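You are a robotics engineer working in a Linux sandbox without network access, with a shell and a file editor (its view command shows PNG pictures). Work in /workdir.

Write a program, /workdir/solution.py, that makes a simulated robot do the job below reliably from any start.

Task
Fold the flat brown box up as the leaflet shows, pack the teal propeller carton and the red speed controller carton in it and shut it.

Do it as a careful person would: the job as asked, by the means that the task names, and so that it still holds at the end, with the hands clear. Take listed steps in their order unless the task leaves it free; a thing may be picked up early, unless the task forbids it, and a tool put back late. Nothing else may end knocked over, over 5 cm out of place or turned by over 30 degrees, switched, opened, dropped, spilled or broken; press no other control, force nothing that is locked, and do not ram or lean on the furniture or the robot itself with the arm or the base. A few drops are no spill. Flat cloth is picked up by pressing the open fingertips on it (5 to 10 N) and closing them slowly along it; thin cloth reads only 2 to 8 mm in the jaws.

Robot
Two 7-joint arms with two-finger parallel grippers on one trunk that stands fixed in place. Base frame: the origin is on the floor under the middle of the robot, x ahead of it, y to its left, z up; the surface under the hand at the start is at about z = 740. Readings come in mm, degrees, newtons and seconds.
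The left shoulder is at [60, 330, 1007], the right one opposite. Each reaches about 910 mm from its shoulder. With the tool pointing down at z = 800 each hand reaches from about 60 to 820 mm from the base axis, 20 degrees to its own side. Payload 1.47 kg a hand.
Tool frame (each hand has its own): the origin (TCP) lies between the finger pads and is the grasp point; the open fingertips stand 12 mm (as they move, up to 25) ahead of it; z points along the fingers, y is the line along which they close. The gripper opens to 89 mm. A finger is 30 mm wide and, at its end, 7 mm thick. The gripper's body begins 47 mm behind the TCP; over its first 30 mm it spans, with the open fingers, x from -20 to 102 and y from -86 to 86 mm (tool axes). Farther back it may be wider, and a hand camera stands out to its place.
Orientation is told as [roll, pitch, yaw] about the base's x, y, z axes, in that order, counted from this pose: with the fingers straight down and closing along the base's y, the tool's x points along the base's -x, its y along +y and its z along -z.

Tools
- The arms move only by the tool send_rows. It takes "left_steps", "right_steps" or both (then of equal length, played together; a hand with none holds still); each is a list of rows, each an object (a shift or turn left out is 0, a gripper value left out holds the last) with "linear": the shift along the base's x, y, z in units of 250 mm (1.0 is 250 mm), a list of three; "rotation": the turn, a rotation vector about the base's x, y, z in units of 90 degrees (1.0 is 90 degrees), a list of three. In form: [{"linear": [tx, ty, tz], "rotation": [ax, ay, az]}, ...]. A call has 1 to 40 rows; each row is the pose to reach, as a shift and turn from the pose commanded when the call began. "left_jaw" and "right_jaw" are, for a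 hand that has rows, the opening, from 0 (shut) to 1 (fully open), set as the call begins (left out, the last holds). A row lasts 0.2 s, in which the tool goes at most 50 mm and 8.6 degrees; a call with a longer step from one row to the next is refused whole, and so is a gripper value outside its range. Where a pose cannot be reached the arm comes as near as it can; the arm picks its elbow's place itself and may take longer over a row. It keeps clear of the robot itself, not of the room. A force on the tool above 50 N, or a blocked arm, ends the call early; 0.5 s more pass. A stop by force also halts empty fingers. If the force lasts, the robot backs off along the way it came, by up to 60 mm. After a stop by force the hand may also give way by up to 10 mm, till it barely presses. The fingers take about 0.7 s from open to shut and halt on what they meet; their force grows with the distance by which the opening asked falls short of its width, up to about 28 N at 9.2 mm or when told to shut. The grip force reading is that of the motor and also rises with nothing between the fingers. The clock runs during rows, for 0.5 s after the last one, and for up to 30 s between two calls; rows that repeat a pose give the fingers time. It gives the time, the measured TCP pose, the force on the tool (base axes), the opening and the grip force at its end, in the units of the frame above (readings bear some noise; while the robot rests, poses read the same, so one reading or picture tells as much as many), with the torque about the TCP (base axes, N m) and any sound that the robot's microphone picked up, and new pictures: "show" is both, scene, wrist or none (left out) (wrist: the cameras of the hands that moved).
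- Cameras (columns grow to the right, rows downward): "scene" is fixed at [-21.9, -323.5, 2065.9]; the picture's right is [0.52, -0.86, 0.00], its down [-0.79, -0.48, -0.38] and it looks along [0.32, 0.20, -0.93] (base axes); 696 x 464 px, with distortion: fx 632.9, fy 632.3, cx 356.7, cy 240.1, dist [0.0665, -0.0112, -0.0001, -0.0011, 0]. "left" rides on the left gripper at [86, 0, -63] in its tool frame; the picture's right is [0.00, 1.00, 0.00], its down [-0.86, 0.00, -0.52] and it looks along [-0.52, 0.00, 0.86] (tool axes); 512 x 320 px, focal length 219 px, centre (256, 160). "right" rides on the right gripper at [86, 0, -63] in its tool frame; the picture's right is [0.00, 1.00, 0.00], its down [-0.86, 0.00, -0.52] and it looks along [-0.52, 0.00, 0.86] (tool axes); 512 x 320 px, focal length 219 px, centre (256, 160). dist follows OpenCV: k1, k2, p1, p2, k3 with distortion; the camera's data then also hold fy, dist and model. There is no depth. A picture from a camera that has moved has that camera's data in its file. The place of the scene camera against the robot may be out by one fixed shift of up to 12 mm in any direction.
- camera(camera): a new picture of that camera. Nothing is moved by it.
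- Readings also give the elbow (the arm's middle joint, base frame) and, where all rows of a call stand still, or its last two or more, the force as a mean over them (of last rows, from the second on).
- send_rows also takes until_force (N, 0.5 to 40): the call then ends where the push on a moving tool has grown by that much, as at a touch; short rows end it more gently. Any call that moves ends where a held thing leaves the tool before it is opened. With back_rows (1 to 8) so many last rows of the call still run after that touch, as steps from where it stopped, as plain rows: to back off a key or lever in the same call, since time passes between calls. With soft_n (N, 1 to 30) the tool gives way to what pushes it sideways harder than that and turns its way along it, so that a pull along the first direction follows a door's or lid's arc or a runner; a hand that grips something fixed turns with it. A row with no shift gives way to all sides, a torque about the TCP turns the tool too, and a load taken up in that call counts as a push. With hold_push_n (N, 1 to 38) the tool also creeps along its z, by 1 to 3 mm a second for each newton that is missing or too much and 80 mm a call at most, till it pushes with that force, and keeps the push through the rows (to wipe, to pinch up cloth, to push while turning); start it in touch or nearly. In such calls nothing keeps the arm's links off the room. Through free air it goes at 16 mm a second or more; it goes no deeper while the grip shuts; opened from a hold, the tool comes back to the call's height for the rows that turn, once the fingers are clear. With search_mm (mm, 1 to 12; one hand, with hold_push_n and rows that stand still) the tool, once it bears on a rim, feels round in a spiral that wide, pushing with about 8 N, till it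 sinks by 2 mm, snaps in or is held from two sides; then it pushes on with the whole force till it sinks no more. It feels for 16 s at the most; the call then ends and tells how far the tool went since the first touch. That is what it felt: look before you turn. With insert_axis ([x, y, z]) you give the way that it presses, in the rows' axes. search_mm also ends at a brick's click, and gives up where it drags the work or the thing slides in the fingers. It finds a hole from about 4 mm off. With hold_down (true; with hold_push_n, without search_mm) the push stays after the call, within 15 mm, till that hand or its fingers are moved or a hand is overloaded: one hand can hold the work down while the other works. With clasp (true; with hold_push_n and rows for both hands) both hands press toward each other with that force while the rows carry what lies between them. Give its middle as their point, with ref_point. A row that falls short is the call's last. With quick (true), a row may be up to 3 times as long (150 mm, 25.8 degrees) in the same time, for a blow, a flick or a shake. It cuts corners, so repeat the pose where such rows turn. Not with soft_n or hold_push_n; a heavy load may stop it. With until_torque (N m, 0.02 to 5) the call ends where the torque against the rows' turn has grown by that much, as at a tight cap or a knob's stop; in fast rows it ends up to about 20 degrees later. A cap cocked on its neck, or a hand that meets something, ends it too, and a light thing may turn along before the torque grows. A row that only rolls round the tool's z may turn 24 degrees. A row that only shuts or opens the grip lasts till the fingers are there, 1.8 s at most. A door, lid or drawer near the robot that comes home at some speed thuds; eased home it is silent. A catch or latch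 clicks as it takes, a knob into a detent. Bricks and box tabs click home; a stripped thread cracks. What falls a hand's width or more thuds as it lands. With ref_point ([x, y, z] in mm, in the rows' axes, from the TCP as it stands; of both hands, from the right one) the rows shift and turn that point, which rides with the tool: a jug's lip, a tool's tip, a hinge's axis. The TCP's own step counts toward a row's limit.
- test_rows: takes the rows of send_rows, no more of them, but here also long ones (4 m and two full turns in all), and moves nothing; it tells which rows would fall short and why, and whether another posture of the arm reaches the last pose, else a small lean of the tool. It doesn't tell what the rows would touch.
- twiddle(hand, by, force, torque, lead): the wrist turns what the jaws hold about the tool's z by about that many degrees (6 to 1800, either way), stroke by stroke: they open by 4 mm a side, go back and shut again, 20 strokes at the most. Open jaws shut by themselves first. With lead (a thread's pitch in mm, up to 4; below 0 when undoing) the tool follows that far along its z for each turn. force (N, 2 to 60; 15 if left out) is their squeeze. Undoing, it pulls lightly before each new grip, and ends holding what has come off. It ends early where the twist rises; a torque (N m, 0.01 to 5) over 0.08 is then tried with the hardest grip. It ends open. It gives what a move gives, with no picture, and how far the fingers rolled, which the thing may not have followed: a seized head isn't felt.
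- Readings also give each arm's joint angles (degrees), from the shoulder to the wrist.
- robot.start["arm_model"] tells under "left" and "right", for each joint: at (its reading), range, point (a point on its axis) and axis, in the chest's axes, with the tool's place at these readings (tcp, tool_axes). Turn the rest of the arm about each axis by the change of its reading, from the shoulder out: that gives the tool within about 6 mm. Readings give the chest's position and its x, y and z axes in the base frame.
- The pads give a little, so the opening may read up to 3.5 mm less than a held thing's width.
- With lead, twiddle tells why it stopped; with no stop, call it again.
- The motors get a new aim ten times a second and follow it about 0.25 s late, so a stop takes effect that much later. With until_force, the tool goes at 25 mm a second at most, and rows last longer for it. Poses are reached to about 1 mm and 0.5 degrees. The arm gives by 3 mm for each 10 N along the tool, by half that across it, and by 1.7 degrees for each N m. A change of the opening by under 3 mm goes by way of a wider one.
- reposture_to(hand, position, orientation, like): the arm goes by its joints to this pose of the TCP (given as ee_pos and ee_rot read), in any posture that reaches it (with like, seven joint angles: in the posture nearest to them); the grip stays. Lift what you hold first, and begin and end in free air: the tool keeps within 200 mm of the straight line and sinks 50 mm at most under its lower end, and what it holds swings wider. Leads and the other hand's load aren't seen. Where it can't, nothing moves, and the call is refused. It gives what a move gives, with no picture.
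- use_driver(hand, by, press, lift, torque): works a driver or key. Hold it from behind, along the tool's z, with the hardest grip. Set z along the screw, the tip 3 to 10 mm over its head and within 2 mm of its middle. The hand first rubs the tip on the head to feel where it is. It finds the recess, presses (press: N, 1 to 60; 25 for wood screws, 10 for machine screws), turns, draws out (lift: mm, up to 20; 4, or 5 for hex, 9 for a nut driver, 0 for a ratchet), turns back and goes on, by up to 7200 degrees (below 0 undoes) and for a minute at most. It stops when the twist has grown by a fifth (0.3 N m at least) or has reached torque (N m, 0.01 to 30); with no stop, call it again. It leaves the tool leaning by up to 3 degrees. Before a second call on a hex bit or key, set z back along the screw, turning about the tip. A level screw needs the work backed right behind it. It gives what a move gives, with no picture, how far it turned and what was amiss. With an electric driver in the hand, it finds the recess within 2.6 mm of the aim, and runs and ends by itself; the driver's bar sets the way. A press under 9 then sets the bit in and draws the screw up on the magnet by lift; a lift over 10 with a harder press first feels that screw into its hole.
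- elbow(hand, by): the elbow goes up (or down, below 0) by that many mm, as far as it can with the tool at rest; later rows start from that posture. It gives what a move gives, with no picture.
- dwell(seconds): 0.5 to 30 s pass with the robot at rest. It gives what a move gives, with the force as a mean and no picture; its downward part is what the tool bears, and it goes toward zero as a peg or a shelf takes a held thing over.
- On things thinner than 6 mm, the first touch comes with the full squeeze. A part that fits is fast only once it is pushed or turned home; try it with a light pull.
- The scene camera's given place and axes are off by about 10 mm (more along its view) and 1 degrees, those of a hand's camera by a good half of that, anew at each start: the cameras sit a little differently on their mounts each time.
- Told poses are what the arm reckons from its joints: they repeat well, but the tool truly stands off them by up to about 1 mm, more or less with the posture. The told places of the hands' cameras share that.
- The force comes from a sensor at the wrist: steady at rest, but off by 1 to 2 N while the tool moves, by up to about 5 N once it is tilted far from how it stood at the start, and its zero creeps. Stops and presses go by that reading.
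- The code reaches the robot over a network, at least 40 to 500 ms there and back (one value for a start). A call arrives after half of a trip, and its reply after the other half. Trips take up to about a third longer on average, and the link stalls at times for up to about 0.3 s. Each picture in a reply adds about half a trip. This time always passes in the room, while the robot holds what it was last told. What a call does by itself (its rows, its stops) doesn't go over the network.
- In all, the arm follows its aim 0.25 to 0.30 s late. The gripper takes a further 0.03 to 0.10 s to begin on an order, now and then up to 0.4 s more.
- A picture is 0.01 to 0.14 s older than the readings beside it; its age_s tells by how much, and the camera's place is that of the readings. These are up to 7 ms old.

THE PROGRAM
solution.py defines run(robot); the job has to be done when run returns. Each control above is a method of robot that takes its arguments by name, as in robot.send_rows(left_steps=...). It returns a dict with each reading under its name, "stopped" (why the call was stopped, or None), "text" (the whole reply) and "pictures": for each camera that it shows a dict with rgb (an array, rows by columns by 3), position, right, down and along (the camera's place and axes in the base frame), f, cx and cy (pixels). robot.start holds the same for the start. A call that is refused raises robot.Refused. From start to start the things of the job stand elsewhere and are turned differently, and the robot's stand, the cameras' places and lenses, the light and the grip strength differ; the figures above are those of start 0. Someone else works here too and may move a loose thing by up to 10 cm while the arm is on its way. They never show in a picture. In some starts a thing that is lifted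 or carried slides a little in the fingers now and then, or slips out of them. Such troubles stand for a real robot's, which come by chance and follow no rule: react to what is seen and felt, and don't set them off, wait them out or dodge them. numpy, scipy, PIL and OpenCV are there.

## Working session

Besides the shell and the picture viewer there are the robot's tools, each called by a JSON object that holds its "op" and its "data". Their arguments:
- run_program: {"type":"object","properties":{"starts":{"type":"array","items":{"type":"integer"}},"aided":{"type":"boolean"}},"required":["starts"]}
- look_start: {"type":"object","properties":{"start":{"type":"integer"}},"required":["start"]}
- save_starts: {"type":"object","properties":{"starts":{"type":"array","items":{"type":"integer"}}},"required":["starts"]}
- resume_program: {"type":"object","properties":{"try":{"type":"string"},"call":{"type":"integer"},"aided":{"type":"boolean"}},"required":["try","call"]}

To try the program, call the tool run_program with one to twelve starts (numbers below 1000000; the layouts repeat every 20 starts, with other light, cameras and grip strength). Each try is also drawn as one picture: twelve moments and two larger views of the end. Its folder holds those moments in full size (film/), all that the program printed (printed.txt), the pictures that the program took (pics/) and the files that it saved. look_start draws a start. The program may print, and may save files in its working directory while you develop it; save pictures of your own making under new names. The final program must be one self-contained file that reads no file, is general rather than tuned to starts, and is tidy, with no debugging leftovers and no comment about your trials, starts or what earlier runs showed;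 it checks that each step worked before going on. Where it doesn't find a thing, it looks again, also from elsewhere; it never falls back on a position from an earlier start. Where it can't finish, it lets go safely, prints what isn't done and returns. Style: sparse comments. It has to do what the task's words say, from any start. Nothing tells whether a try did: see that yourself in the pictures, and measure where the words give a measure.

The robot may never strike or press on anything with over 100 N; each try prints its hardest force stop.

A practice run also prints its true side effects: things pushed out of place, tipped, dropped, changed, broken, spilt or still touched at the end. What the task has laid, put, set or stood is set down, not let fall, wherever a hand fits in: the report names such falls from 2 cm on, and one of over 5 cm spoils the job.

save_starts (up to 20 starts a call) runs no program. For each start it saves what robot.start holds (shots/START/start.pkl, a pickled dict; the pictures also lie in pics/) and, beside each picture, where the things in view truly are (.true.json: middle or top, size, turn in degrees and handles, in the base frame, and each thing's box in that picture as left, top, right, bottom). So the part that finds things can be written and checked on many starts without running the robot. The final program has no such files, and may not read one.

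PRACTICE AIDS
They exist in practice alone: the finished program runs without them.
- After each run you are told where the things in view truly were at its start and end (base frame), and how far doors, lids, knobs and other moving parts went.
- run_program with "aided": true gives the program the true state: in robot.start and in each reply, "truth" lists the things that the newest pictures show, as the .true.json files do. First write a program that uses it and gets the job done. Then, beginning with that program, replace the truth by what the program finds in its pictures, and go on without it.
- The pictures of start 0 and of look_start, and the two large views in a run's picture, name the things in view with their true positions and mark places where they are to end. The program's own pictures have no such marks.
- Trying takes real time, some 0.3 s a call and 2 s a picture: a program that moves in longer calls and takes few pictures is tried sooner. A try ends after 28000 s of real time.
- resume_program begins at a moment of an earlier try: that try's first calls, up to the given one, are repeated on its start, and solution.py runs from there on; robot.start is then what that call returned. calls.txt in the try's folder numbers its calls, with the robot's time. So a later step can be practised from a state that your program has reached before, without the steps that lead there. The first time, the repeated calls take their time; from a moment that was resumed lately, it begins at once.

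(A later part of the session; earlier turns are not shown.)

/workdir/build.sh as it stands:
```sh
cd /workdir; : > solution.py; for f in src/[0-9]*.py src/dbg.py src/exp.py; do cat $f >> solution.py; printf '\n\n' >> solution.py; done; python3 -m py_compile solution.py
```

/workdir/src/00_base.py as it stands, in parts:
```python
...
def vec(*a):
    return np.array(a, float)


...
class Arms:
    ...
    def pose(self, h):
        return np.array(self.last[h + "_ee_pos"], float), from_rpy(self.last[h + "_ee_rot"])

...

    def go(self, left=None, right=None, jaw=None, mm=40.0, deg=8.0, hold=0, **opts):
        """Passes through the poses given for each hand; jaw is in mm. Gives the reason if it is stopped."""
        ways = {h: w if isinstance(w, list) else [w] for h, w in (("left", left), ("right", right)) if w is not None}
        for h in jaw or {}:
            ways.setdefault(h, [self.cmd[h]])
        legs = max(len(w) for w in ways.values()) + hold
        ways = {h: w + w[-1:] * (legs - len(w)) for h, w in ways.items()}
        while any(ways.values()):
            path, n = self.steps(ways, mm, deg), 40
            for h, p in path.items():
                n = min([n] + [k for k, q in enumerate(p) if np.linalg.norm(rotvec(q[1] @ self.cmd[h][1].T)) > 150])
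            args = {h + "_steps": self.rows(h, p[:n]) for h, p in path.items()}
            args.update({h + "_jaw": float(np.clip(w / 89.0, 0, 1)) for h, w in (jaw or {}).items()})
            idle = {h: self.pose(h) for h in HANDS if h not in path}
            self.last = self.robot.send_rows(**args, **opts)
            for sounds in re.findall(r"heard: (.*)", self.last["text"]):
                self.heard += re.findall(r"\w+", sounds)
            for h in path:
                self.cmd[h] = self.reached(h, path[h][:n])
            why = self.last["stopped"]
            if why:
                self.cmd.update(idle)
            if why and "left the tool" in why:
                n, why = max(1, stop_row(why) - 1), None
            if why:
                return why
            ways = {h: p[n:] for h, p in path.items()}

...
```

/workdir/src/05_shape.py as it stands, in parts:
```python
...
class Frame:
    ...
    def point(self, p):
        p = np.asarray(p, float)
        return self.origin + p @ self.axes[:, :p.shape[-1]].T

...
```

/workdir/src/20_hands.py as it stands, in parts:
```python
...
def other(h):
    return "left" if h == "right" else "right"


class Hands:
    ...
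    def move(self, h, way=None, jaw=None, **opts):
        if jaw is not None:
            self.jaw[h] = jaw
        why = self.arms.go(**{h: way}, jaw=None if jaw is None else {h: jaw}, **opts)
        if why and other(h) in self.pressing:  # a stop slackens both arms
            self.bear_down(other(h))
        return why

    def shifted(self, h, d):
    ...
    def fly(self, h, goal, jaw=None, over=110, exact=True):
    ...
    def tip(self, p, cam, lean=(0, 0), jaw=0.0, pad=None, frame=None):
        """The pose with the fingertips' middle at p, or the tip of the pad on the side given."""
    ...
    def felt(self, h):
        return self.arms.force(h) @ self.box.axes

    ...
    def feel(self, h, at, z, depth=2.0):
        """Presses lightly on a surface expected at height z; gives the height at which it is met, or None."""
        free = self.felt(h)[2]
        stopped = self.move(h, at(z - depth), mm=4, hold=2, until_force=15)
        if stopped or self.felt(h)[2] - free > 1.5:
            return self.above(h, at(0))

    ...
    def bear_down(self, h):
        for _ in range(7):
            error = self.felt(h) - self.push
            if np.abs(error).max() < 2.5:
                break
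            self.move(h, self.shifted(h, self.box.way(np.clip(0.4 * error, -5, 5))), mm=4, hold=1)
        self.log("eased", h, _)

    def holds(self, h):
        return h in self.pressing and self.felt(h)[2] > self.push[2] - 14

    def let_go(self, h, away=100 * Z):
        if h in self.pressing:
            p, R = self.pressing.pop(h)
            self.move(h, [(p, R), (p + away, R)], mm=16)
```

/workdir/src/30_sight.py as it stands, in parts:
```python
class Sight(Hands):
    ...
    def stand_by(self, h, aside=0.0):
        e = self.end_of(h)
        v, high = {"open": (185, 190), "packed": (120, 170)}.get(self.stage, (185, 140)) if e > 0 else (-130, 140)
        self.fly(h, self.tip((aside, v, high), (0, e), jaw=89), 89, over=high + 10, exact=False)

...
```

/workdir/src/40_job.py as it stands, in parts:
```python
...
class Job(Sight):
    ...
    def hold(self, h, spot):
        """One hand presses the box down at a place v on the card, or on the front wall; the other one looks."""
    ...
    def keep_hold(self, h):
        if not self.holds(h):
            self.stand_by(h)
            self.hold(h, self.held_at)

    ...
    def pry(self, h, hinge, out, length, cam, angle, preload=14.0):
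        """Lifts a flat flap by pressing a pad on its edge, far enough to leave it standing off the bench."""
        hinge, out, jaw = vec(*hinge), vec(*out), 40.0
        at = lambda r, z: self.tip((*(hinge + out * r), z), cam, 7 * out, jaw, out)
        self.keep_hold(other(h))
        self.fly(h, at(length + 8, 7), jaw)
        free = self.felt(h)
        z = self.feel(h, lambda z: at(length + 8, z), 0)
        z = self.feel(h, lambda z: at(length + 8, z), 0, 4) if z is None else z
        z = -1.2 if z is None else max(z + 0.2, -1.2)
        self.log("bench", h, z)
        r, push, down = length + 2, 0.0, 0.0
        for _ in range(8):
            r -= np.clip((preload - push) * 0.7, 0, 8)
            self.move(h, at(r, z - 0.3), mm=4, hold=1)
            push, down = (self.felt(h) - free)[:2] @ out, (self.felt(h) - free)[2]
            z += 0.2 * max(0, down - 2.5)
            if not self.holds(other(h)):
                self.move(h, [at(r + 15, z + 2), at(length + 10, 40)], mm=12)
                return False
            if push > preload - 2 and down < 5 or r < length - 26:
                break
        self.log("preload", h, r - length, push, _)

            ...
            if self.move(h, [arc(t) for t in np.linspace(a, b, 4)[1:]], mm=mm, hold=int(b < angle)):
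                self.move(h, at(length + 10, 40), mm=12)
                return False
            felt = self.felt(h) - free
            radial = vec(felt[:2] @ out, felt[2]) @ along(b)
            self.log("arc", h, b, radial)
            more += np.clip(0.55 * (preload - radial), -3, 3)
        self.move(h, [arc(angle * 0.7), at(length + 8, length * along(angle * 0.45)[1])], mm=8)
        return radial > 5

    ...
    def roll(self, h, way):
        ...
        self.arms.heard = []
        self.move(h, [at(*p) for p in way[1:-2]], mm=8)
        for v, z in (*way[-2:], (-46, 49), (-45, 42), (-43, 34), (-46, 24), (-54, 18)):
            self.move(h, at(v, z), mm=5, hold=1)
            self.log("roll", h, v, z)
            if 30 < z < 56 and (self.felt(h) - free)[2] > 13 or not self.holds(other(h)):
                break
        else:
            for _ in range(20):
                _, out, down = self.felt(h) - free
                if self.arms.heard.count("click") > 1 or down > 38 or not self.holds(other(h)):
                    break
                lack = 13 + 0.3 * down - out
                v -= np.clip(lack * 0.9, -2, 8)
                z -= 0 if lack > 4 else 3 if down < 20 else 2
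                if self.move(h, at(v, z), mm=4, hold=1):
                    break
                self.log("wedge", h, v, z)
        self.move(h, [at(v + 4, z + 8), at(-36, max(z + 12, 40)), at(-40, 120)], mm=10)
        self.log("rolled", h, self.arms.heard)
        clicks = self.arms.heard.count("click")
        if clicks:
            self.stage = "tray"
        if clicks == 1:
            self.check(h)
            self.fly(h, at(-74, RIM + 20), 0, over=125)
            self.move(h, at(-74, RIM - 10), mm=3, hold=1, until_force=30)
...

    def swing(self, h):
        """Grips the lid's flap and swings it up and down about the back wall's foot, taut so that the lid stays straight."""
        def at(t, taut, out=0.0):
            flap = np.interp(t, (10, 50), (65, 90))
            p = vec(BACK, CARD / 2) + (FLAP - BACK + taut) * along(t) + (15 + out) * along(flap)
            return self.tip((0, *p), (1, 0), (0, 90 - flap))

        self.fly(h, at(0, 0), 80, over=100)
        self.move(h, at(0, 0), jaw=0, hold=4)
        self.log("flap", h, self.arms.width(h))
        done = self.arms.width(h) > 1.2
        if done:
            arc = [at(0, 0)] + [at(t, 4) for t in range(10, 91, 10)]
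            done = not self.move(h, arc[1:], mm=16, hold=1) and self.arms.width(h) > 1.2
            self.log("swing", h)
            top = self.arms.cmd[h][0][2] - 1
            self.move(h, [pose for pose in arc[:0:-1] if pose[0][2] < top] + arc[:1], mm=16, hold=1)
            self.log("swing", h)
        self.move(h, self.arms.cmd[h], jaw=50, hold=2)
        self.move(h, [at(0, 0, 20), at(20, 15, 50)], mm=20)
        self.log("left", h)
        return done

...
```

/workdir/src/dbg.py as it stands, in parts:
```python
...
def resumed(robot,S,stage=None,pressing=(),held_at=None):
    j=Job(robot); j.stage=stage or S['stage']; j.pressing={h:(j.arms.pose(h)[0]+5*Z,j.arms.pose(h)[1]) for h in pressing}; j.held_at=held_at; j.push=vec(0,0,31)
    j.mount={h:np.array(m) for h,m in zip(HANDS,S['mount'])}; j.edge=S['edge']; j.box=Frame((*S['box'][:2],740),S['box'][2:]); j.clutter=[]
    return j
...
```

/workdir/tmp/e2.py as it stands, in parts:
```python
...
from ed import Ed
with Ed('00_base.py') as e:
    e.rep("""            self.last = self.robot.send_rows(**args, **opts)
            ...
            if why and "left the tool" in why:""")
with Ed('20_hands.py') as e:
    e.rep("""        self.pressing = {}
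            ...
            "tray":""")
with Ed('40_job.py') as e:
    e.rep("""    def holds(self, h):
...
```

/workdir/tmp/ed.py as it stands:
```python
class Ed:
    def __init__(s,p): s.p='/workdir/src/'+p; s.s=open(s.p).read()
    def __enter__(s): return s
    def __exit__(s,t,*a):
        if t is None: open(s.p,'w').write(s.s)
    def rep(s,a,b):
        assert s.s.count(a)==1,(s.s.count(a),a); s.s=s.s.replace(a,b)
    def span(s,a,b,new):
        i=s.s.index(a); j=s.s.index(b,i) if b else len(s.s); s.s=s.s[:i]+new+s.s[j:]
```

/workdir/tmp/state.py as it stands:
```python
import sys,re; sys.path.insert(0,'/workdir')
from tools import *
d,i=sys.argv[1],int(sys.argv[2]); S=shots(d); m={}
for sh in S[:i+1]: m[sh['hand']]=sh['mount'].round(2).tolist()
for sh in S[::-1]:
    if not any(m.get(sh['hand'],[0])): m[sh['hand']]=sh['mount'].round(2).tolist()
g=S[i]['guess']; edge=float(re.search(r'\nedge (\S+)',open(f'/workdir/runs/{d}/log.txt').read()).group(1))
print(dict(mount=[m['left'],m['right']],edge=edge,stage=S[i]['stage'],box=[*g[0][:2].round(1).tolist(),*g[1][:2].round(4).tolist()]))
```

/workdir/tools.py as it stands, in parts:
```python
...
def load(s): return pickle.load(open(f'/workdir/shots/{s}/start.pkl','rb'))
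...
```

View /workdir/tmp/a.png

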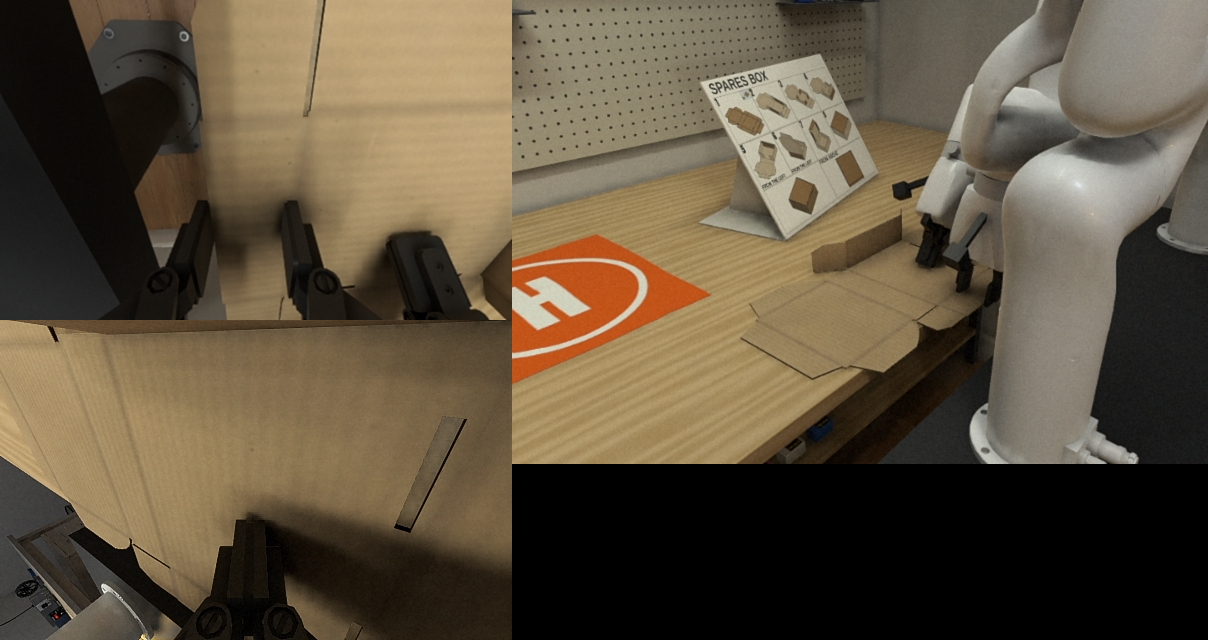

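```bash
cd /workdir && sed -n 126,196p runs/066_start44/log.txt | cut -c1-170 | awk 'NR<22 || NR%3==0'; for s in 41 42 43; do echo; grep -E ' (roll|wedge|rolled) ' runs/066_start$s/log.txt | cut -c1-160 | tail -12; done
```

```text
493s eased l 3  [1.4 38.8 3.3] F [-1.7 0.9 32.9]  box [1.8 -2.3] 0 
493s hold l  [1.4 38.8 3.3] F [-1.7 0.9 32.9]  box [1.8 -2.3] 0 
502s roll r -65 60  [0.7 -65.3 60.2] F [-0.7 -0.4 0.0] efL=88 H [-1.8 1.0 32.7] [1.2 51.4 24.3] box [1.8 -2.3] 0 
504s roll r -50 56  [0.2 -50.4 56.2] F [-0.5 -0.3 0.2]  H [-1.7 1.0 32.9] [1.2 51.4 24.3] box [1.8 -2.3] 0 
505s roll r -46 49  [0.1 -46.5 49.0] F [-0.2 -0.5 -0.1]  H [-1.9 0.9 32.9] [1.3 51.4 24.3] box [1.8 -2.3] 0 
506s roll r -45 42  [0.5 -45.5 41.7] F [-0.5 -0.3 0.2]  H [-1.9 0.8 32.7] [1.3 51.4 24.3] box [1.8 -2.3] 0 
508s roll r -43 34  [0.4 -43.0 34.2] F [-0.4 -0.4 0.0]  H [-1.8 0.8 32.8] [1.3 51.4 24.3] box [1.8 -2.3] 0 
509s roll r -46 24  [0.3 -46.3 24.2] F [-0.5 -0.8 -0.1] efR=88 H [-1.8 0.8 32.9] [1.3 51.4 24.3] box [1.8 -2.3] 0 
510s roll r -54 18  [0.4 -54.5 18.1] F [-0.7 -0.5 0.0] fw=46 H [-2.0 0.8 32.8] [1.3 51.4 24.3] box [1.8 -2.3] 0 
512s wedge r -62.0 18  [0.3 -62.1 18.0] F [-0.9 -0.4 0.7] fw=38 H [-1.6 0.6 32.8] [1.3 51.4 24.3] box [1.8 -2.3] 0 
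513s wedge r -70.0 18  [0.2 -70.7 18.2] F [-1.0 0.2 0.4] fw=30 top=37 H [-1.8 0.7 32.7] [1.3 51.4 24.3] box [1.8 -2.3] 0 
514s wedge r -78.0 18  [0.5 -78.4 18.4] F [0.1 0.1 0.8] fw=24 in=77 H [-1.8 0.4 32.8] [1.3 51.4 24.3] box [1.8 -2.3] 0 
515s wedge r -86.0 18  [0.2 -85.8 17.9] F [-1.1 0.6 0.6] fw=18 top=35 H [-1.7 0.5 32.7] [1.3 51.4 24.3] box [1.8 -2.3] 0 
516s wedge r -94.0 18  [0.6 -94.4 18.1] F [-0.0 0.3 0.5] fw=13 in=71 H [-1.5 0.7 32.7] [1.3 51.3 24.3] box [1.8 -2.3] 0 
518s wedge r -102.0 18  [0.5 -102.2 17.8] F [-0.8 0.0 0.3] fw=9 top=32 in=67 H [-1.5 0.6 32.8] [1.3 51.3 24.3] box [1.8 -2.3] 0 
519s wedge r -110.0 18  [0.6 -109.9 18.1] F [-0.6 0.1 1.0] fw=8 top=30 in=62 H [-1.4 0.4 32.6] [1.3 51.3 24.3] box [1.8 -2.3] 0 
520s wedge r -118.0 18  [0.3 -118.3 18.0] F [-0.7 0.4 0.2] top=28 in=55 H [-1.3 0.4 32.7] [1.3 51.3 24.3] box [1.8 -2.3] 0 
522s wedge r -126.0 18  [0.3 -125.0 18.0] F [-0.4 2.9 -0.4] top=20 in=40 H [-1.3 0.4 32.5] [1.3 51.3 24.3] box [1.8 -2.3] 0 
523s wedge r -134.0 18  [0.4 -134.2 18.0] F [0.1 1.6 0.1] fw=-0 in=37 H [-1.2 0.2 32.4] [1.4 51.3 24.3] box [1.8 -2.3] 0 
524s wedge r -142.0 18  [0.7 -141.8 18.3] F [0.5 1.3 1.1] top=16 in=28 H [-1.3 0.3 32.6] [1.4 51.3 24.3] box [1.8 -2.3] 0 
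525s wedge r -150.0 18  [-0.3 -150.1 18.1] F [-1.3 0.8 0.8] top=13 in=20 H [-1.3 0.2 32.6] [1.4 51.3 24.3] box [1.8 -2.3] 0 
529s wedge r -174.0 18  [0.6 -174.4 18.4] F [-0.1 0.4 0.6] in=5 H [-1.1 0.5 32.6] [1.4 51.2 24.3] box [1.8 -2.3] 0 
532s wedge r -198.0 18  [0.1 -198.3 17.6] F [-0.5 -0.2 0.1]  H [-1.3 0.3 32.4] [1.4 51.2 24.3] box [1.8 -2.3] 0 
  ! 539s roll [] stopped in row 16 (right hand): the force on the tool passed its limit at 50 N (the readings are from after the stop); the commanded pose is now the meas
   see 32 l front up [387.0 93.0 -3.7] 24.5 [11.2 9.5] err [-1.5 1.8 -0.2]
568s hold l  [1.5 39.9 3.3] F [-2.3 1.4 31.2]  box [3.1 -1.8] 0 
580s roll r -46 49  [-0.0 -46.6 48.4] F [-0.8 -0.5 -0.1]  H [-1.6 1.4 30.1] [1.3 52.3 24.4] box [3.2 -2.8] 0 
584s roll r -46 24  [-0.5 -46.9 23.9] F [-0.9 -0.3 0.2]  H [-1.8 1.4 30.6] [1.4 52.2 24.4] box [4.2 -2.7] 0 
588s wedge r -70.0 18  [-0.3 -70.5 17.6] F [-0.4 0.2 -0.1]  H [-2.0 1.4 30.8] [1.4 52.2 24.4] box [4.2 -2.7] 0 
592s wedge r -94.0 18  [-0.2 -94.7 17.4] F [-0.7 -0.3 0.2] fw=17 top=43 in=41 H [-1.7 1.6 30.9] [1.4 52.2 24.4] box [4.2 -2.7] 0 
596s wedge r -118.0 18  [-0.4 -118.6 17.9] F [-1.6 0.8 -0.1] top=37 in=33 H [-1.7 1.3 30.7] [1.4 52.2 24.4] box [4.2 -2.7] 0 
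599s wedge r -142.0 18  [0.5 -142.0 17.6] F [-0.7 0.9 0.8] fw=-0 top=24 in=18 H [-1.8 1.0 30.6] [1.6 52.1 24.4] box [4.2 -2.7] 0 
603s wedge r -166.0 18  [0.0 -166.5 17.8] F [-0.8 -0.2 0.6] top=14 in=5 H [-1.5 1.2 30.9] [1.6 52.1 24.4] box [4.2 -2.7] 0 
607s wedge r -190.0 18  [-0.1 -190.8 17.7] F [-0.9 -0.7 -0.2] fw=12 top=30 in=25 H [-1.6 1.0 30.7] [1.6 52.1 24.4] box [4.2 -2.7] 0 
611s wedge r -214.0 18  [0.3 -214.4 17.7] F [-0.7 -0.1 -0.1]  H [-1.6 1.1 30.4] [1.6 52.0 24.4] box [4.2 -2.7] 0 
636s touch l 4.6  [1.0 40.5 4.6] F [-2.1 -0.4 7.1]  box [2.2 -1.1] 0 
Stopped: the inner wall's tabs did not click into the base. Not done: raise and lock the front wall, raise the back wall, fold the lid's wings and flap, pack the cartons,

480s roll l -46 24  [2.1 -42.3 29.0] F [-1.8 3.2 8.9] efL=90 efR=90 top=20 in=120 H [-0.8 2.3 30.3] [-0.7 54.0 24.1] box [-0.2 0.7] 1 
481s roll l -54 18  [2.3 -45.6 24.5] F [-3.2 11.5 11.3] sR=86 top=30 in=122 H [-0.5 1.7 30.0] [-0.6 53.9 24.1] box [-0.2 0.7] 1 
482s wedge l -58.5 18  [2.4 -50.3 21.3] F [0.2 10.8 4.5] top=41 in=124 H [-0.4 1.3 29.6] [-0.6 53.6 24.1] box [-0.2 0.7] 1 
484s wedge l -61.9 15  [2.4 -54.0 19.0] F [0.8 11.1 6.0] sL=88 sR=88 top=51 H [-0.4 1.0 29.5] [-0.5 53.5 24.2] box [-0.2 -0.3] 1 
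485s wedge l -65.4 12  [2.4 -55.6 16.3] F [-0.3 14.6 8.0] top=58 in=122 H [0.0 0.2 29.0] [-0.5 53.2 24.2] box [-0.2 -0.3] 1 
486s wedge l -66.3 9  [2.8 -56.3 14.2] F [-1.3 16.2 9.3] top=59 H [0.3 -0.7 28.8] [-0.5 52.9 24.1] box [-0.2 -0.3] 1 
487s wedge l -66.0 6  [3.1 -56.3 11.8] F [-0.4 15.4 11.3] in=120 H [0.2 -1.0 28.6] [-0.5 52.7 24.1] box [-0.2 -1.3] 1 
488s wedge l -67.1 3  [3.3 -56.6 11.7] F [-4.0 17.1 17.0] top=61 H [0.6 -1.6 28.2] [-0.5 52.5 24.1] box [-0.2 -1.3] 1 
489s wedge l -68.1 0  [3.6 -56.8 11.0] F [-6.5 17.2 22.9] top=67 in=113 H [0.8 -2.0 27.9] [-0.4 52.4 24.1] box [-0.2 -1.3] 1 
490s wedge l -70.7 -2  [3.7 -57.1 10.7] F [-7.2 23.4 25.5] top=70 in=110 H [1.1 -2.9 27.4] [-0.2 52.3 23.9] box [-0.2 -1.3] 1 
492s wedge l -68.7 -4  [3.7 -57.5 9.7] F [-9.3 19.7 29.0] top=80 in=100 H [1.6 -3.1 27.0] [-0.2 52.1 23.9] box [-0.2 -1.3] 1 
495s rolled l ['click', 'click']  [0.6 -39.5 119.7] F [-0.0 -0.2 -1.1] top=78 H [0.3 -1.2 29.0] [-0.2 52.0 23.9] box [-0.2 -1.3] 1 

440s roll l -54 18  [0.9 -48.2 23.2] F [-2.5 11.8 12.0] sR=87 top=35 H [-1.6 1.9 30.3] [0.8 54.9 23.6] box [-0.6 2.1] 0 
442s wedge l -58.9 18  [1.0 -53.0 20.5] F [0.9 12.9 3.6] top=49 in=124 H [-1.1 0.8 29.5] [0.6 54.0 23.6] box [-0.6 1.1] 0 
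443s wedge l -60.6 15  [1.0 -54.7 18.9] F [0.0 11.7 7.0] sL=88 top=56 in=123 H [-1.4 0.3 29.5] [0.6 53.9 23.6] box [-0.6 1.1] 0 
444s wedge l -64.2 15  [1.1 -56.5 18.7] F [-0.1 17.5 7.2] top=58 in=121 H [-0.7 -1.7 28.8] [0.9 52.9 23.5] box [-0.6 0.1] 0 
445s wedge l -62.7 12  [1.4 -56.5 15.8] F [-0.4 14.4 8.4]  H [-0.6 -2.1 28.7] [0.9 52.7 23.5] box [-0.6 0.1] 0 
446s wedge l -64.3 9  [1.5 -56.4 14.0] F [-1.0 16.4 9.8] top=60 H [-0.4 -2.4 28.6] [0.9 52.6 23.5] box [-0.6 -0.9] 0 
447s wedge l -64.5 6  [1.7 -56.9 12.8] F [-3.2 16.6 14.4] in=118 H [-0.2 -2.7 28.2] [0.9 52.5 23.5] box [-0.6 -0.9] 0 
448s wedge l -65.8 3  [1.8 -57.0 12.4] F [-5.9 17.9 21.3] top=64 in=116 H [0.1 -3.0 28.0] [0.9 52.4 23.5] box [-0.6 -0.9] 0 
450s wedge l -67.7 1  [2.0 -57.1 11.9] F [-8.2 22.5 26.2] top=68 in=112 H [0.3 -3.5 27.6] [0.7 52.6 23.6] box [-0.6 -0.9] 0 
451s wedge l -66.8 -1  [2.0 -57.4 11.2] F [-9.9 21.7 28.8] sR=89 top=75 in=105 H [0.2 -4.0 27.3] [0.7 52.4 23.6] box [-0.6 -0.9] -1 
452s wedge l -67.3 -3  [2.1 -57.4 10.2] F [-10.2 22.8 32.3] top=80 in=100 H [0.6 -4.2 27.1] [0.8 52.3 23.7] box [-0.6 -0.9] -1 
456s rolled l ['click', 'click']  [-0.8 -40.7 119.9] F [0.2 0.9 0.3] top=78 H [-0.5 -2.8 28.2] [0.8 52.2 23.6] box [-0.6 -0.9] -1 

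595s wedge l -60.7 18  [2.8 -49.5 22.6] F [1.8 14.0 4.1] sL=87 sR=87 top=43 in=124 H [-0.7 0.5 29.5] [1.0 52.9 23.7] box [-1.5 1.7] 0 
596s wedge l -61.4 15  [2.7 -52.2 19.8] F [0.6 10.3 6.2] top=52 H [-0.6 0.6 29.4] [1.0 52.7 23.7] box [-1.5 1.7] 0 
598s wedge l -66.1 15  [2.4 -54.1 18.8] F [1.7 15.1 3.2] top=57 in=122 H [-0.1 -0.9 28.9] [0.9 52.1 23.8] box [-1.6 0.7] 0 
599s wedge l -65.5 12  [2.3 -54.4 16.8] F [-0.0 13.1 6.5]  H [-0.0 -1.4 28.7] [0.9 51.9 23.8] box [-1.6 0.7] 0 
600s wedge l -67.7 9  [2.6 -54.8 15.1] F [-0.5 16.2 8.5] top=60 in=120 H [0.1 -1.8 28.5] [0.9 51.7 23.8] box [-1.6 0.7] 0 
601s wedge l -67.7 6  [2.8 -55.2 13.3] F [-2.2 16.0 11.4]  H [0.3 -2.1 28.2] [0.9 51.6 23.8] box [-1.6 0.7] 0 
602s wedge l -68.6 3  [2.8 -55.3 13.1] F [-4.6 17.0 17.2] top=62 in=118 H [0.6 -2.6 27.9] [1.0 51.6 23.7] box [-1.6 0.7] 0 
603s wedge l -70.2 0  [3.2 -55.2 12.6] F [-7.4 18.7 21.4] top=66 in=114 H [0.8 -3.0 27.4] [1.0 51.5 23.7] box [-1.6 -0.3] 0 
604s wedge l -71.4 -2  [3.2 -55.4 12.1] F [-8.7 20.1 24.8] top=71 in=109 H [1.2 -3.4 27.3] [1.0 51.4 23.7] box [-1.6 -0.3] 0 
605s wedge l -72.2 -4  [3.4 -55.5 11.7] F [-8.8 21.1 26.9] sL=89 sR=89 top=75 in=105 H [1.4 -3.8 27.1] [1.0 51.2 23.7] box [-1.6 -0.3] 0 
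606s wedge l -72.7 -6  [3.7 -55.9 10.9] F [-11.3 20.7 30.9] top=81 in=99 H [1.6 -4.5 26.9] [1.0 51.1 23.7] box [-1.6 -0.3] 0 
610s rolled l ['click', 'click']  [0.0 -40.1 120.0] F [0.4 0.2 -1.1] top=79 H [0.5 -3.0 27.9] [1.0 50.9 23.9] box [-1.6 -0.3] 0 
```

```bash
cd /workdir && awk '$2>390 && $2<404 || $2>452 && $2<470' runs/066_start44/calls.txt | tr '\n' ';'; python3 tmp/state.py 066_start44 31; python3 tmp/state.py 066_start44 30; grep -h ' bench ' runs/06[0-6]*/log.txt | awk '$1+0>100{print $4}' | sort -n | uniq -c | tr '\n' ';'; python3 -c "
import pickle;s=pickle.load(open('shots/0/start.pkl','rb'));print(s['arm_model']['left']['range'])"
```

```text
253 391.3 s send_rows;254 392.6 s send_rows;255 393.8 s send_rows;256 395.0 s send_rows;257 396.2 s send_rows;258 397.5 s send_rows;259 398.5 s send_rows;260 401.7 s send_rows;261 402.6 s send_rows;292 452.2 s send_rows;293 453.4 s send_rows;294 454.4 s send_rows;295 455.8 s send_rows;296 456.9 s send_rows;297 458.0 s send_rows;298 459.0 s send_rows;299 460.1 s send_rows;300 461.1 s send_rows;301 462.1 s send_rows;302 463.1 s send_rows;303 464.2 s send_rows;304 468.2 s send_rows;305 469.1 s send_rows;{'mount': [[5.44, -6.72, -11.01, -0.15, -0.12, -0.23], [1.67, -2.61, 7.25, -0.0, 0.32, -0.47]], 'edge': 267.34554285152313, 'stage': 'front up', 'box': [388.1, 92.6, 0.0609, 0.9981]}
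{'mount': [[5.44, -6.72, -11.01, -0.15, -0.12, -0.23], [1.67, -2.61, 7.25, -0.0, 0.32, -0.47]], 'edge': 267.34554285152313, 'stage': 'front up', 'box': [390.0, 94.6, 0.0597, 0.9982]}
     12 -1.2;      1 -0.4;      3 -0.3;      1 -0.2;      1 -0.1;      2 -0.0;      3 0.1;      4 0.2;     10 0.3;     10 0.4;     11 0.5;      3 0.6;      7 0.7;     15 0.8;      7 0.9;      5 1.0;      2 1.1;      4 1.2;      4 1.3;      1 1.4;      1 1.5;      1 1.9;      1 9.5;      1 10.0;      1 11.0;[[-175.0, 175.0], [-116.0, 118.0], [-175.0, 175.0], [-3.0, 181.0], [-175.0, 175.0], [-95.0, 178.0], [-175.0, 175.0]]
```

```bash
cd /workdir && cat > src/exp.py <<'E'
@quiet
def run(robot):
    S={'mount': [[5.44, -6.72, -11.01, -0.15, -0.12, -0.23], [1.67, -2.61, 7.25, -0.0, 0.32, -0.47]], 'edge': 267.34554285152313, 'stage': 'front up', 'box': [388.1, 92.6, 0.0609, 0.9981]}
    j=resumed(robot,S,pressing=['left'],held_at=40); h='right'
    j.arms.cmd['left']=(j.arms.pose('left')[0]-9*Z,j.arms.pose('left')[1])
    at=lambda v,z,u=0: j.tip((u,v,z),(1,0))
    j.arms.cmd[h]=at(-83.9,-17)
    j.log('s',h)
    cv2.imwrite('left.png',robot.camera(camera='left')['pictures']['left']['rgb'][...,::-1])
    cv2.imwrite('right.png',robot.camera(camera='right')['pictures']['right']['rgb'][...,::-1])
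    for v,z in ((-82,-10),(-80,-4),(-78,2),(-78,6),(-80,3),(-81,0),(-82,-3),(-83,-6),(-84,-9),(-84,-12)):
        j.move(h,at(v,z),mm=4,hold=1); j.log('s',h,v,z,j.arms.heard)
E
bash build.sh
```

```text
(no output)
```

{"op": "resume_program", "data": {"try": "066_start44", "call": 303, "aided": true}}

```text
start 44: the program ran to its end; ended at 476 s after 12 calls; force stops 5, the hardest at 50 N; side effects: spares box is still touched; spares box roll is still touched; spares box inner is still touched; picture: runs/069_start44/film.png
truly, at the start (base frame, mm): flat brown box middle [411.0, 163.0, 741.0], turned 7.0 degrees; teal propeller carton middle [511.0, -212.0, 750.0], turned -48.0 degrees; flat brown box inside top [411.0, 165.0, 743.0], turned 7.0 degrees; red speed controller carton middle [391.0, -289.0, 750.0], turned 107.0 degrees; flat brown box front wall middle [423.0, 63.0, 741.0], turned to -0.0 degrees (shut 90.0, open 0.0); flat brown box right side middle [522.0, 176.0, 741.0], turned to 0.0 degrees (shut 90.0, open 0.0); flat brown box wall top middle [426.0, 35.0, 741.0], turned to -0.0 degrees (shut 90.0, open 0.0); flat brown box right front ear middle [533.0, 74.0, 741.0], turned to -0.0 degrees (shut 90.0, open 0.0); flat brown box back wall middle [400.0, 264.0, 741.0], turned to -0.0 degrees (shut 90.0, open 0.0); flat brown box inner wall middle [429.0, 8.0, 741.0], turned to -0.0 degrees (shut 90.0, open 0.0); flat brown box left side middle [301.0, 150.0, 741.0], turned to 0.0 degrees (shut 90.0, open 0.0); flat brown box right back ear middle [510.0, 276.0, 741.0], turned to 0.0 degrees (shut 90.0, open 0.0); flat brown box left front ear middle [313.0, 49.0, 741.0], turned to -0.0 degrees (shut 90.0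, open 0.0); flat brown box left back ear middle [289.0, 251.0, 741.0], turned to 0.0 degrees (shut 90.0, open 0.0); flat brown box lid middle [389.0, 359.0, 741.0], turned to 0.0 degrees (shut 90.0, open 0.0); flat brown box right lid wing middle [488.0, 374.0, 741.0], turned to 0.0 degrees (shut 90.0, open 0.0)
truly, at the end (base frame, mm): flat brown box middle [389.0, 83.0, 741.0], turned -4.0 degrees; flat brown box inside top [389.0, 85.0, 743.0], turned -4.0 degrees; red speed controller carton middle [391.0, -289.0, 750.0], turned 107.0 degrees; flat brown box inner wall middle [384.0, 13.0, 767.0], turned to 97.3 degrees (shut 90.0, open 0.0); flat brown box front wall middle [384.0, 6.0, 766.0], turned to 89.5 degrees (shut 90.0, open 0.0); flat brown box wall top middle [384.0, 10.0, 791.0], turned to 82.1 degrees (shut 90.0, open 0.0); flat brown box back wall middle [396.0, 184.0, 742.0], turned to 0.2 degrees (shut 90.0, open 0.0); flat brown box left back ear middle [335.0, 158.0, 766.0], turned to 93.3 degrees (shut 90.0, open 0.0); flat brown box right back ear middle [452.0, 151.0, 766.0], turned to 92.7 degrees (shut 90.0, open 0.0); flat brown box right front ear middle [441.0, 6.0, 766.0], turned to 89.6 degrees (shut 90.0, open 0.0); flat brown box left side middle [303.0, 89.0, 766.0], turned to 90.8 degrees (shut 90.0, open 0.0); flat brown box right side middle [475.0, 77.0, 766.0], turned to 90.8 degrees (shut 90.0, open 0.0); flat brown box lid middle [402.0, 280.0, 742.0], turned to -0.2 degrees (shut 90.0, open 0.0); flat brown box left lid wing middle [302.0, 289.0, 742.0], turned to 0.0 degrees (shut 90.0, open 0.0); flat brown box right lid wing middle [503.0, 276.0, 742.0], turned to 0.0 degrees (shut 90.0, open 0.0); flat brown box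 lid flap middle [408.0, 371.0, 742.0], turned to -0.0 degrees (shut 90.0, open 0.0)
truly, parts that move: flat brown box front wall turns from 90 (shut) to 0 (open) degrees: -0 at the start, -0.2 to 91.2 on the way, 89.5 at the end; flat brown box right side turns from 90 (shut) to 0 (open) degrees: 0 at the start, 0 to 92.1 on the way, 90.8 at the end; flat brown box wall top turns from 90 (shut) to 0 (open) degrees: -0 at the start, -0 to 82.1 on the way, 82.1 at the end; flat brown box right front ear turns from 90 (shut) to 0 (open) degrees: -0 at the start, -36.4 to 172.1 on the way, 89.6 at the end; flat brown box back wall turns from 90 (shut) to 0 (open) degrees: -0 at the start, -0 to 0.4 on the way, 0.2 at the end; flat brown box inner wall turns from 90 (shut) to 0 (open) degrees: -0 at the start, -0 to 136 on the way, 97.3 at the end; flat brown box left side turns from 90 (shut) to 0 (open) degrees: 0 at the start, -0.1 to 160.1 on the way, 90.8 at the end; flat brown box right back ear turns from 90 (shut) to 0 (open) degrees: 0 at the start, -36.4 to 172 on the way, 92.7 at the end
```

```bash
cd /workdir && d=$(ls -d runs/* | tail -1); echo $d; cut -c1-260 $d/log.txt; python3 -c "
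from PIL import Image
a=Image.new('RGB',(1536,480))
a.paste(Image.open('$d/left.png').resize((768,480)),(0,0));a.paste(Image.open('$d/right.png').resize((768,480)),(768,0));a.save('tmp/a.png')"
```

```text
runs/069_start44
464s s r  [0.8 -59.9 10.8] F [-9.0 22.2 41.6] sL=91 sR=91 efL=90 efR=90 ebL=93 ebR=93 fw=90 top=70 in=107 H [1.5 -6.6 27.2] [1.2 48.6 24.6] box [1.2 -5.5] -1 
466s s r -82 -10 []  [0.8 -60.1 10.8] F [-4.6 24.7 27.5]  H [1.3 -6.9 27.5] [1.3 48.5 24.6] box [2.2 -5.5] -1 
467s s r -80 -4 []  [0.6 -60.9 10.8] F [-2.0 24.2 16.6]  H [1.2 -8.4 27.5] [1.2 47.8 24.3] box [1.3 -6.5] -1 
468s s r -78 2 []  [0.2 -62.1 10.9] F [-0.0 23.3 6.3]  H [0.6 -10.2 27.6] [1.2 46.7 24.3] box [1.4 -7.5] -1 
469s s r -78 6 []  [-0.2 -64.2 12.0] F [0.8 21.6 1.4] in=110 H [0.6 -12.0 27.4] [0.8 45.4 24.2] box [1.5 -9.5] -1 
470s s r -80 3 []  [-0.3 -64.3 12.0] F [-0.8 22.7 6.4] top=68 H [0.8 -12.2 27.2] [0.8 45.4 24.2] box [1.5 -9.5] -1 
471s s r -81 0 []  [-0.2 -64.4 12.0] F [-2.2 22.7 11.7]  H [0.8 -12.2 27.1] [0.8 45.3 24.2] box [1.5 -9.5] -1 
472s s r -82 -3 []  [-0.1 -64.5 11.9] F [-4.0 20.0 18.2]  H [1.1 -12.2 26.8] [0.7 45.3 24.2] box [1.5 -9.5] -1 
473s s r -83 -6 []  [0.0 -64.5 11.7] F [-5.6 20.3 23.4] top=71 in=108 H [1.2 -12.1 26.8] [0.7 45.3 24.2] box [1.5 -9.5] -1 
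474s s r -84 -9 []  [0.1 -64.6 11.1] F [-5.9 19.7 28.3] top=76 in=104 H [1.4 -12.1 26.8] [0.7 45.3 24.2] box [1.5 -9.5] -1 
476s s r -84 -12 ['click', 'click']  [0.2 -64.5 10.5] F [-7.1 18.0 32.8] top=82 in=97 H [1.7 -12.0 26.6] [0.7 45.3 24.2] box [1.5 -9.5] -1 
{}{}
```

View /workdir/tmp/a.png

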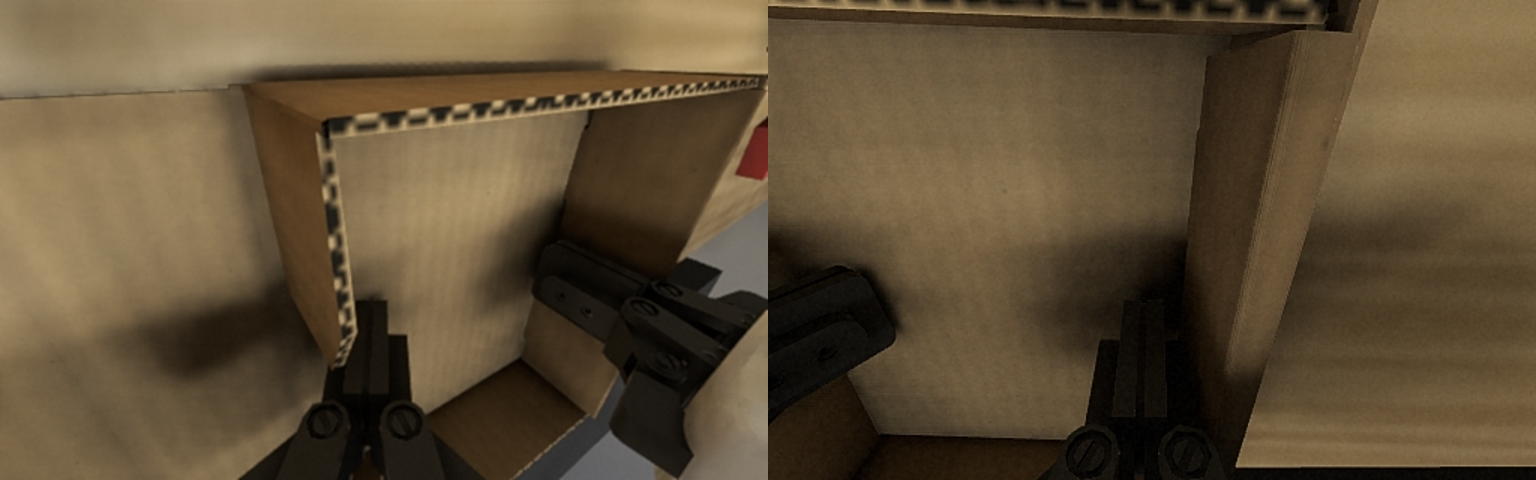

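```bash
cd /workdir && python3 - <<'E'
import sys; sys.path.insert(0,'/workdir/tmp')
from ed import Ed
with Ed('00_base.py') as e:
    e.rep('hold=0, **opts):','hold=0, after_stop=None, **opts):')
    e.rep('''            if why:
                self.cmd.update(idle)
''','''            if why:
                self.cmd.update(idle)
                if after_stop:
                    after_stop()
''')
with Ed('20_hands.py') as e:
    e.rep('''        why = self.arms.go(**{h: way}, jaw=None if jaw is None else {h: jaw}, **opts)
        if why and other(h) in self.pressing:  # a stop slackens both arms
            self.bear_down(other(h))
        return why
''','''        if other(h) in self.pressing:  # a stop slackens both arms
            opts["after_stop"] = lambda: self.bear_down(other(h))
        return self.arms.go(**{h: way}, jaw=None if jaw is None else {h: jaw}, **opts)
''')
    e.rep('''            self.move(h, [(p, R), (p + away, R)], mm=16)''','''            self.move(h, (p, R), mm=6)
            self.move(h, (p + away, R), mm=16)''')
with Ed('40_job.py') as e:
    e.rep('''        hinge, out, jaw = vec(*hinge), vec(*out), 40.0
        at = lambda r, z: self.tip((*(hinge + out * r), z), cam, 7 * out, jaw, out)
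        self.keep_hold(other(h))
        self.fly(h, at(length + 8, 7), jaw)
        free = self.felt(h)
        z = self.feel(h, lambda z: at(length + 8, z), 0)
        z = self.feel(h, lambda z: at(length + 8, z), 0, 4) if z is None else z
        z = -1.2 if z is None else max(z + 0.2, -1.2)
        self.log("bench", h, z)
''','''        hinge, out = vec(*hinge), vec(*out)
        self.keep_hold(other(h))
        overhang = self.edge - self.box.point(hinge + out * length)[0]
        jaw, lean, z, preload = (46, 12, -2, 0.75 * preload) if overhang > 10 else (40, 7, 0.9, preload)
        at = lambda r, z: self.tip((*(hinge + out * r), z), cam, lean * out, jaw, out)
        self.fly(h, at(length + 8, 7), jaw)
        free = self.felt(h)
        met = self.feel(h, lambda z: at(length + 8, z), 0, 2.5) if overhang < -20 else None
        if met is None:
            self.move(h, at(length + 8, z), mm=4)
        else:
            z = max(met + 0.2, -0.8)
        self.log("bench", h, z, overhang)
''')
    e.rep("return radial > 5","return radial > 0.3 * preload")
    e.span('''        else:
            for _ in range(20):
                _, out, down''','''        self.move(h, [at(v + 4, z + 8)''','''        else:
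            v, z = self.wedge(h, at, v, z, free)
''')
    e.rep('''    def swing(self, h):''','''    def wedge(self, h, at, v, z, free):
        """Presses the inner wall outward and down, easing off when it sticks so that its tabs can slide to their slots."""
        top, stopped = z, None
        for _ in range(42):
            _, out, down = self.felt(h) - free
            clicks, stuck = self.arms.heard.count("click"), stopped or down > 36
            if clicks > 1 or clicks and stuck or v < -68 and out < 3 and not stopped or not self.holds(other(h)):
                break
            lack = 13 + 0.3 * down - out
            if stuck:
                v, z = v + 5, min(z + 22, top)
            else:
                v -= np.clip(lack * 0.9, -2, 8)
                z -= 0 if lack > 4 else 3 if down < 20 else 2
            stopped = self.move(h, at(v, z), mm=4, hold=1)
            self.log("wedge", h, v, z)
        return v, z

    def swing(self, h):''')
E
grep -n "def span" -A8 tmp/ed.py; sed -n '/def roll/,/def swing/p' src/40_job.py
```

```text
8:    def span(s,a,b,new):
9-        i=s.s.index(a); j=s.s.index(b,i) if b else len(s.s); s.s=s.s[:i]+new+s.s[j:]
    def roll(self, h, way):
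        """Rolls the inner wall over the ears along the way and wedges it down; tells whether its tabs clicked."""
        at = lambda v, z: self.tip((0, v, z), (1, 0))
        self.fly(h, at(*way[0]), 0, over=125)
        free = self.felt(h)
        self.arms.heard = []
        self.move(h, [at(*p) for p in way[1:-2]], mm=8)
        for v, z in (*way[-2:], (-46, 49), (-45, 42), (-43, 34), (-46, 24), (-54, 18)):
            self.move(h, at(v, z), mm=5, hold=1)
            self.log("roll", h, v, z)
            if 30 < z < 56 and (self.felt(h) - free)[2] > 13 or not self.holds(other(h)):
                break
        else:
            v, z = self.wedge(h, at, v, z, free)
        self.move(h, [at(v + 4, z + 8), at(-36, max(z + 12, 40)), at(-40, 120)], mm=10)
        self.log("rolled", h, self.arms.heard)
        clicks = self.arms.heard.count("click")
        if clicks:
            self.stage = "tray"
        if clicks == 1:
            self.check(h)
            self.fly(h, at(-74, RIM + 20), 0, over=125)
            self.move(h, at(-74, RIM - 10), mm=3, hold=1, until_force=30)
            self.move(h, at(-74, 120), mm=20)
            self.log("topped", h, self.arms.heard)
        return clicks > 0

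    def wedge(self, h, at, v, z, free):
        """Presses the inner wall outward and down, easing off when it sticks so that its tabs can slide to their slots."""
        top, stopped = z, None
        for _ in range(42):
            _, out, down = self.felt(h) - free
            clicks, stuck = self.arms.heard.count("click"), stopped or down > 36
            if clicks > 1 or clicks and stuck or v < -68 and out < 3 and not stopped or not self.holds(other(h)):
                break
            lack = 13 + 0.3 * down - out
            if stuck:
                v, z = v + 5, min(z + 22, top)
            else:
                v -= np.clip(lack * 0.9, -2, 8)
                z -= 0 if lack > 4 else 3 if down < 20 else 2
            stopped = self.move(h, at(v, z), mm=4, hold=1)
            self.log("wedge", h, v, z)
        return v, z

    def swing(self, h):
```

```bash
cd /workdir && python3 - <<'E'
import sys; sys.path.insert(0,'/workdir/tmp')
from ed import Ed
with Ed('40_job.py') as e:
    e.rep('''            self.move(h, at(r, z - 0.3), mm=4, hold=1)
            push, down''','''            if self.move(h, at(r, z - 0.3), mm=4, hold=1):
                r += 2
                self.move(h, at(r, z - 0.3), mm=2, hold=1)
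            push, down''')
E
cat > src/exp.py <<'E'
@quiet
def run(robot):
    S={'mount': [[5.44, -6.72, -11.01, -0.15, -0.12, -0.23], [1.67, -2.61, 7.25, -0.0, 0.32, -0.47]], 'edge': 267.34554285152313, 'stage': 'front up', 'box': [388.1, 92.6, 0.0609, 0.9981]}
    j=resumed(robot,S,pressing=['left'],held_at=40); h='right'
    j.arms.cmd['left']=(j.arms.pose('left')[0]-9*Z,j.arms.pose('left')[1])
    j.stand_by(h); j.hold('left',40)
    at=lambda v,z,u=0: j.tip((u,v,z),(1,0))
    j.fly(h,at(-165,36),0,over=125)
    for v,z in ((-130,36),(-105,38),(-90,42),(-85,50),(-80,55),(-70,55),(-60,52),(-52,48),(-46,42),(-43,34),(-46,24),(-54,18)):
        j.move(h,at(v,z),mm=6,hold=1); j.log('s',h,v,z)
E
bash build.sh
```

```text
(no output)
```

{"op": "resume_program", "data": {"try": "066_start44", "call": 304, "aided": true}}

```text
start 44: the program ran to its end; ended at 520 s after 33 calls; force stops 0; side effects: spares box is still touched; spares box inner is still touched; picture: runs/070_start44/film.png
truly, at the start (base frame, mm): flat brown box middle [411.0, 163.0, 741.0], turned 7.0 degrees; teal propeller carton middle [511.0, -212.0, 750.0], turned -48.0 degrees; flat brown box inside top [411.0, 165.0, 743.0], turned 7.0 degrees; red speed controller carton middle [391.0, -289.0, 750.0], turned 107.0 degrees; flat brown box front wall middle [423.0, 63.0, 741.0], turned to -0.0 degrees (shut 90.0, open 0.0); flat brown box right side middle [522.0, 176.0, 741.0], turned to 0.0 degrees (shut 90.0, open 0.0); flat brown box wall top middle [426.0, 35.0, 741.0], turned to -0.0 degrees (shut 90.0, open 0.0); flat brown box right front ear middle [533.0, 74.0, 741.0], turned to -0.0 degrees (shut 90.0, open 0.0); flat brown box back wall middle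 [400.0, 264.0, 741.0], turned to -0.0 degrees (shut 90.0, open 0.0); flat brown box inner wall middle [429.0, 8.0, 741.0], turned to -0.0 degrees (shut 90.0, open 0.0); flat brown box left side middle [301.0, 150.0, 741.0], turned to 0.0 degrees (shut 90.0, open 0.0); flat brown box right back ear middle [510.0, 276.0, 741.0], turned to 0.0 degrees (shut 90.0, open 0.0); flat brown box left front ear middle [313.0, 49.0, 741.0], turned to -0.0 degrees (shut 90.0, open 0.0); flat brown box left back ear middle [289.0, 251.0, 741.0], turned to 0.0 degrees (shut 90.0, open 0.0); flat brown box lid middle [389.0, 359.0, 741.0], turned to 0.0 degrees (shut 90.0, open 0.0); flat brown box right lid wing middle [488.0, 374.0, 741.0], turned to 0.0 degrees (shut 90.0, open 0.0)
truly, at the end (base frame, mm): flat brown box middle [385.0, 91.0, 741.0], turned -4.0 degrees; teal propeller carton middle [511.0, -212.0, 750.0], turned -48.0 degrees; flat brown box inside top [385.0, 93.0, 743.0], turned -4.0 degrees; flat brown box inner wall middle [381.0, 34.0, 788.0], turned to 92.0 degrees (shut 90.0, open 0.0); flat brown box wall top middle [380.0, 10.0, 793.0], turned to 25.5 degrees (shut 90.0, open 0.0); flat brown box back wall middle [392.0, 192.0, 741.0], turned to 0.3 degrees (shut 90.0, open 0.0); flat brown box front wall middle [380.0, 12.0, 766.0], turned to 83.1 degrees (shut 90.0, open 0.0); flat brown box left back ear middle [332.0, 167.0, 765.0], turned to 93.3 degrees (shut 90.0, open 0.0); flat brown box right back ear middle [450.0, 159.0, 767.0], turned to 92.6 degrees (shut 90.0, open 0.0); flat brown box left front ear middle [323.0, 32.0, 765.0], turned to 109.3 degrees (shut 90.0, open 0.0); flat brown box right front ear middle [439.0, 17.0, 768.0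], turned to 94.3 degrees (shut 90.0, open 0.0); flat brown box left side middle [300.0, 97.0, 766.0], turned to 92.1 degrees (shut 90.0, open 0.0); flat brown box right side middle [473.0, 86.0, 766.0], turned to 86.9 degrees (shut 90.0, open 0.0); flat brown box lid middle [398.0, 288.0, 742.0], turned to -0.3 degrees (shut 90.0, open 0.0); flat brown box left lid wing middle [298.0, 298.0, 742.0], turned to 0.0 degrees (shut 90.0, open 0.0); flat brown box right lid wing middle [499.0, 285.0, 742.0], turned to 0.0 degrees (shut 90.0, open 0.0)
truly, parts that move: flat brown box front wall turns from 90 (shut) to 0 (open) degrees: -0 at the start, -0 to 90.6 on the way, 83.1 at the end; flat brown box right side turns from 90 (shut) to 0 (open) degrees: 0 at the start, 0 to 91.6 on the way, 86.9 at the end; flat brown box wall top turns from 90 (shut) to 0 (open) degrees: -0 at the start, -0 to 70.1 on the way, 25.5 at the end; flat brown box right front ear turns from 90 (shut) to 0 (open) degrees: -0 at the start, -0 to 107.3 on the way, 94.3 at the end; flat brown box back wall turns from 90 (shut) to 0 (open) degrees: -0 at the start, -0 to 0.3 on the way, 0.3 at the end; flat brown box inner wall turns from 90 (shut) to 0 (open) degrees: -0 at the start, -0 to 107.4 on the way, 92 at the end; flat brown box left side turns from 90 (shut) to 0 (open) degrees: 0 at the start, 0 to 92.1 on the way, 92.1 at the end; flat brown box right back ear turns from 90 (shut) to 0 (open) degrees: 0 at the start, 0 to 92.7 on the way, 92.6 at the end
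```

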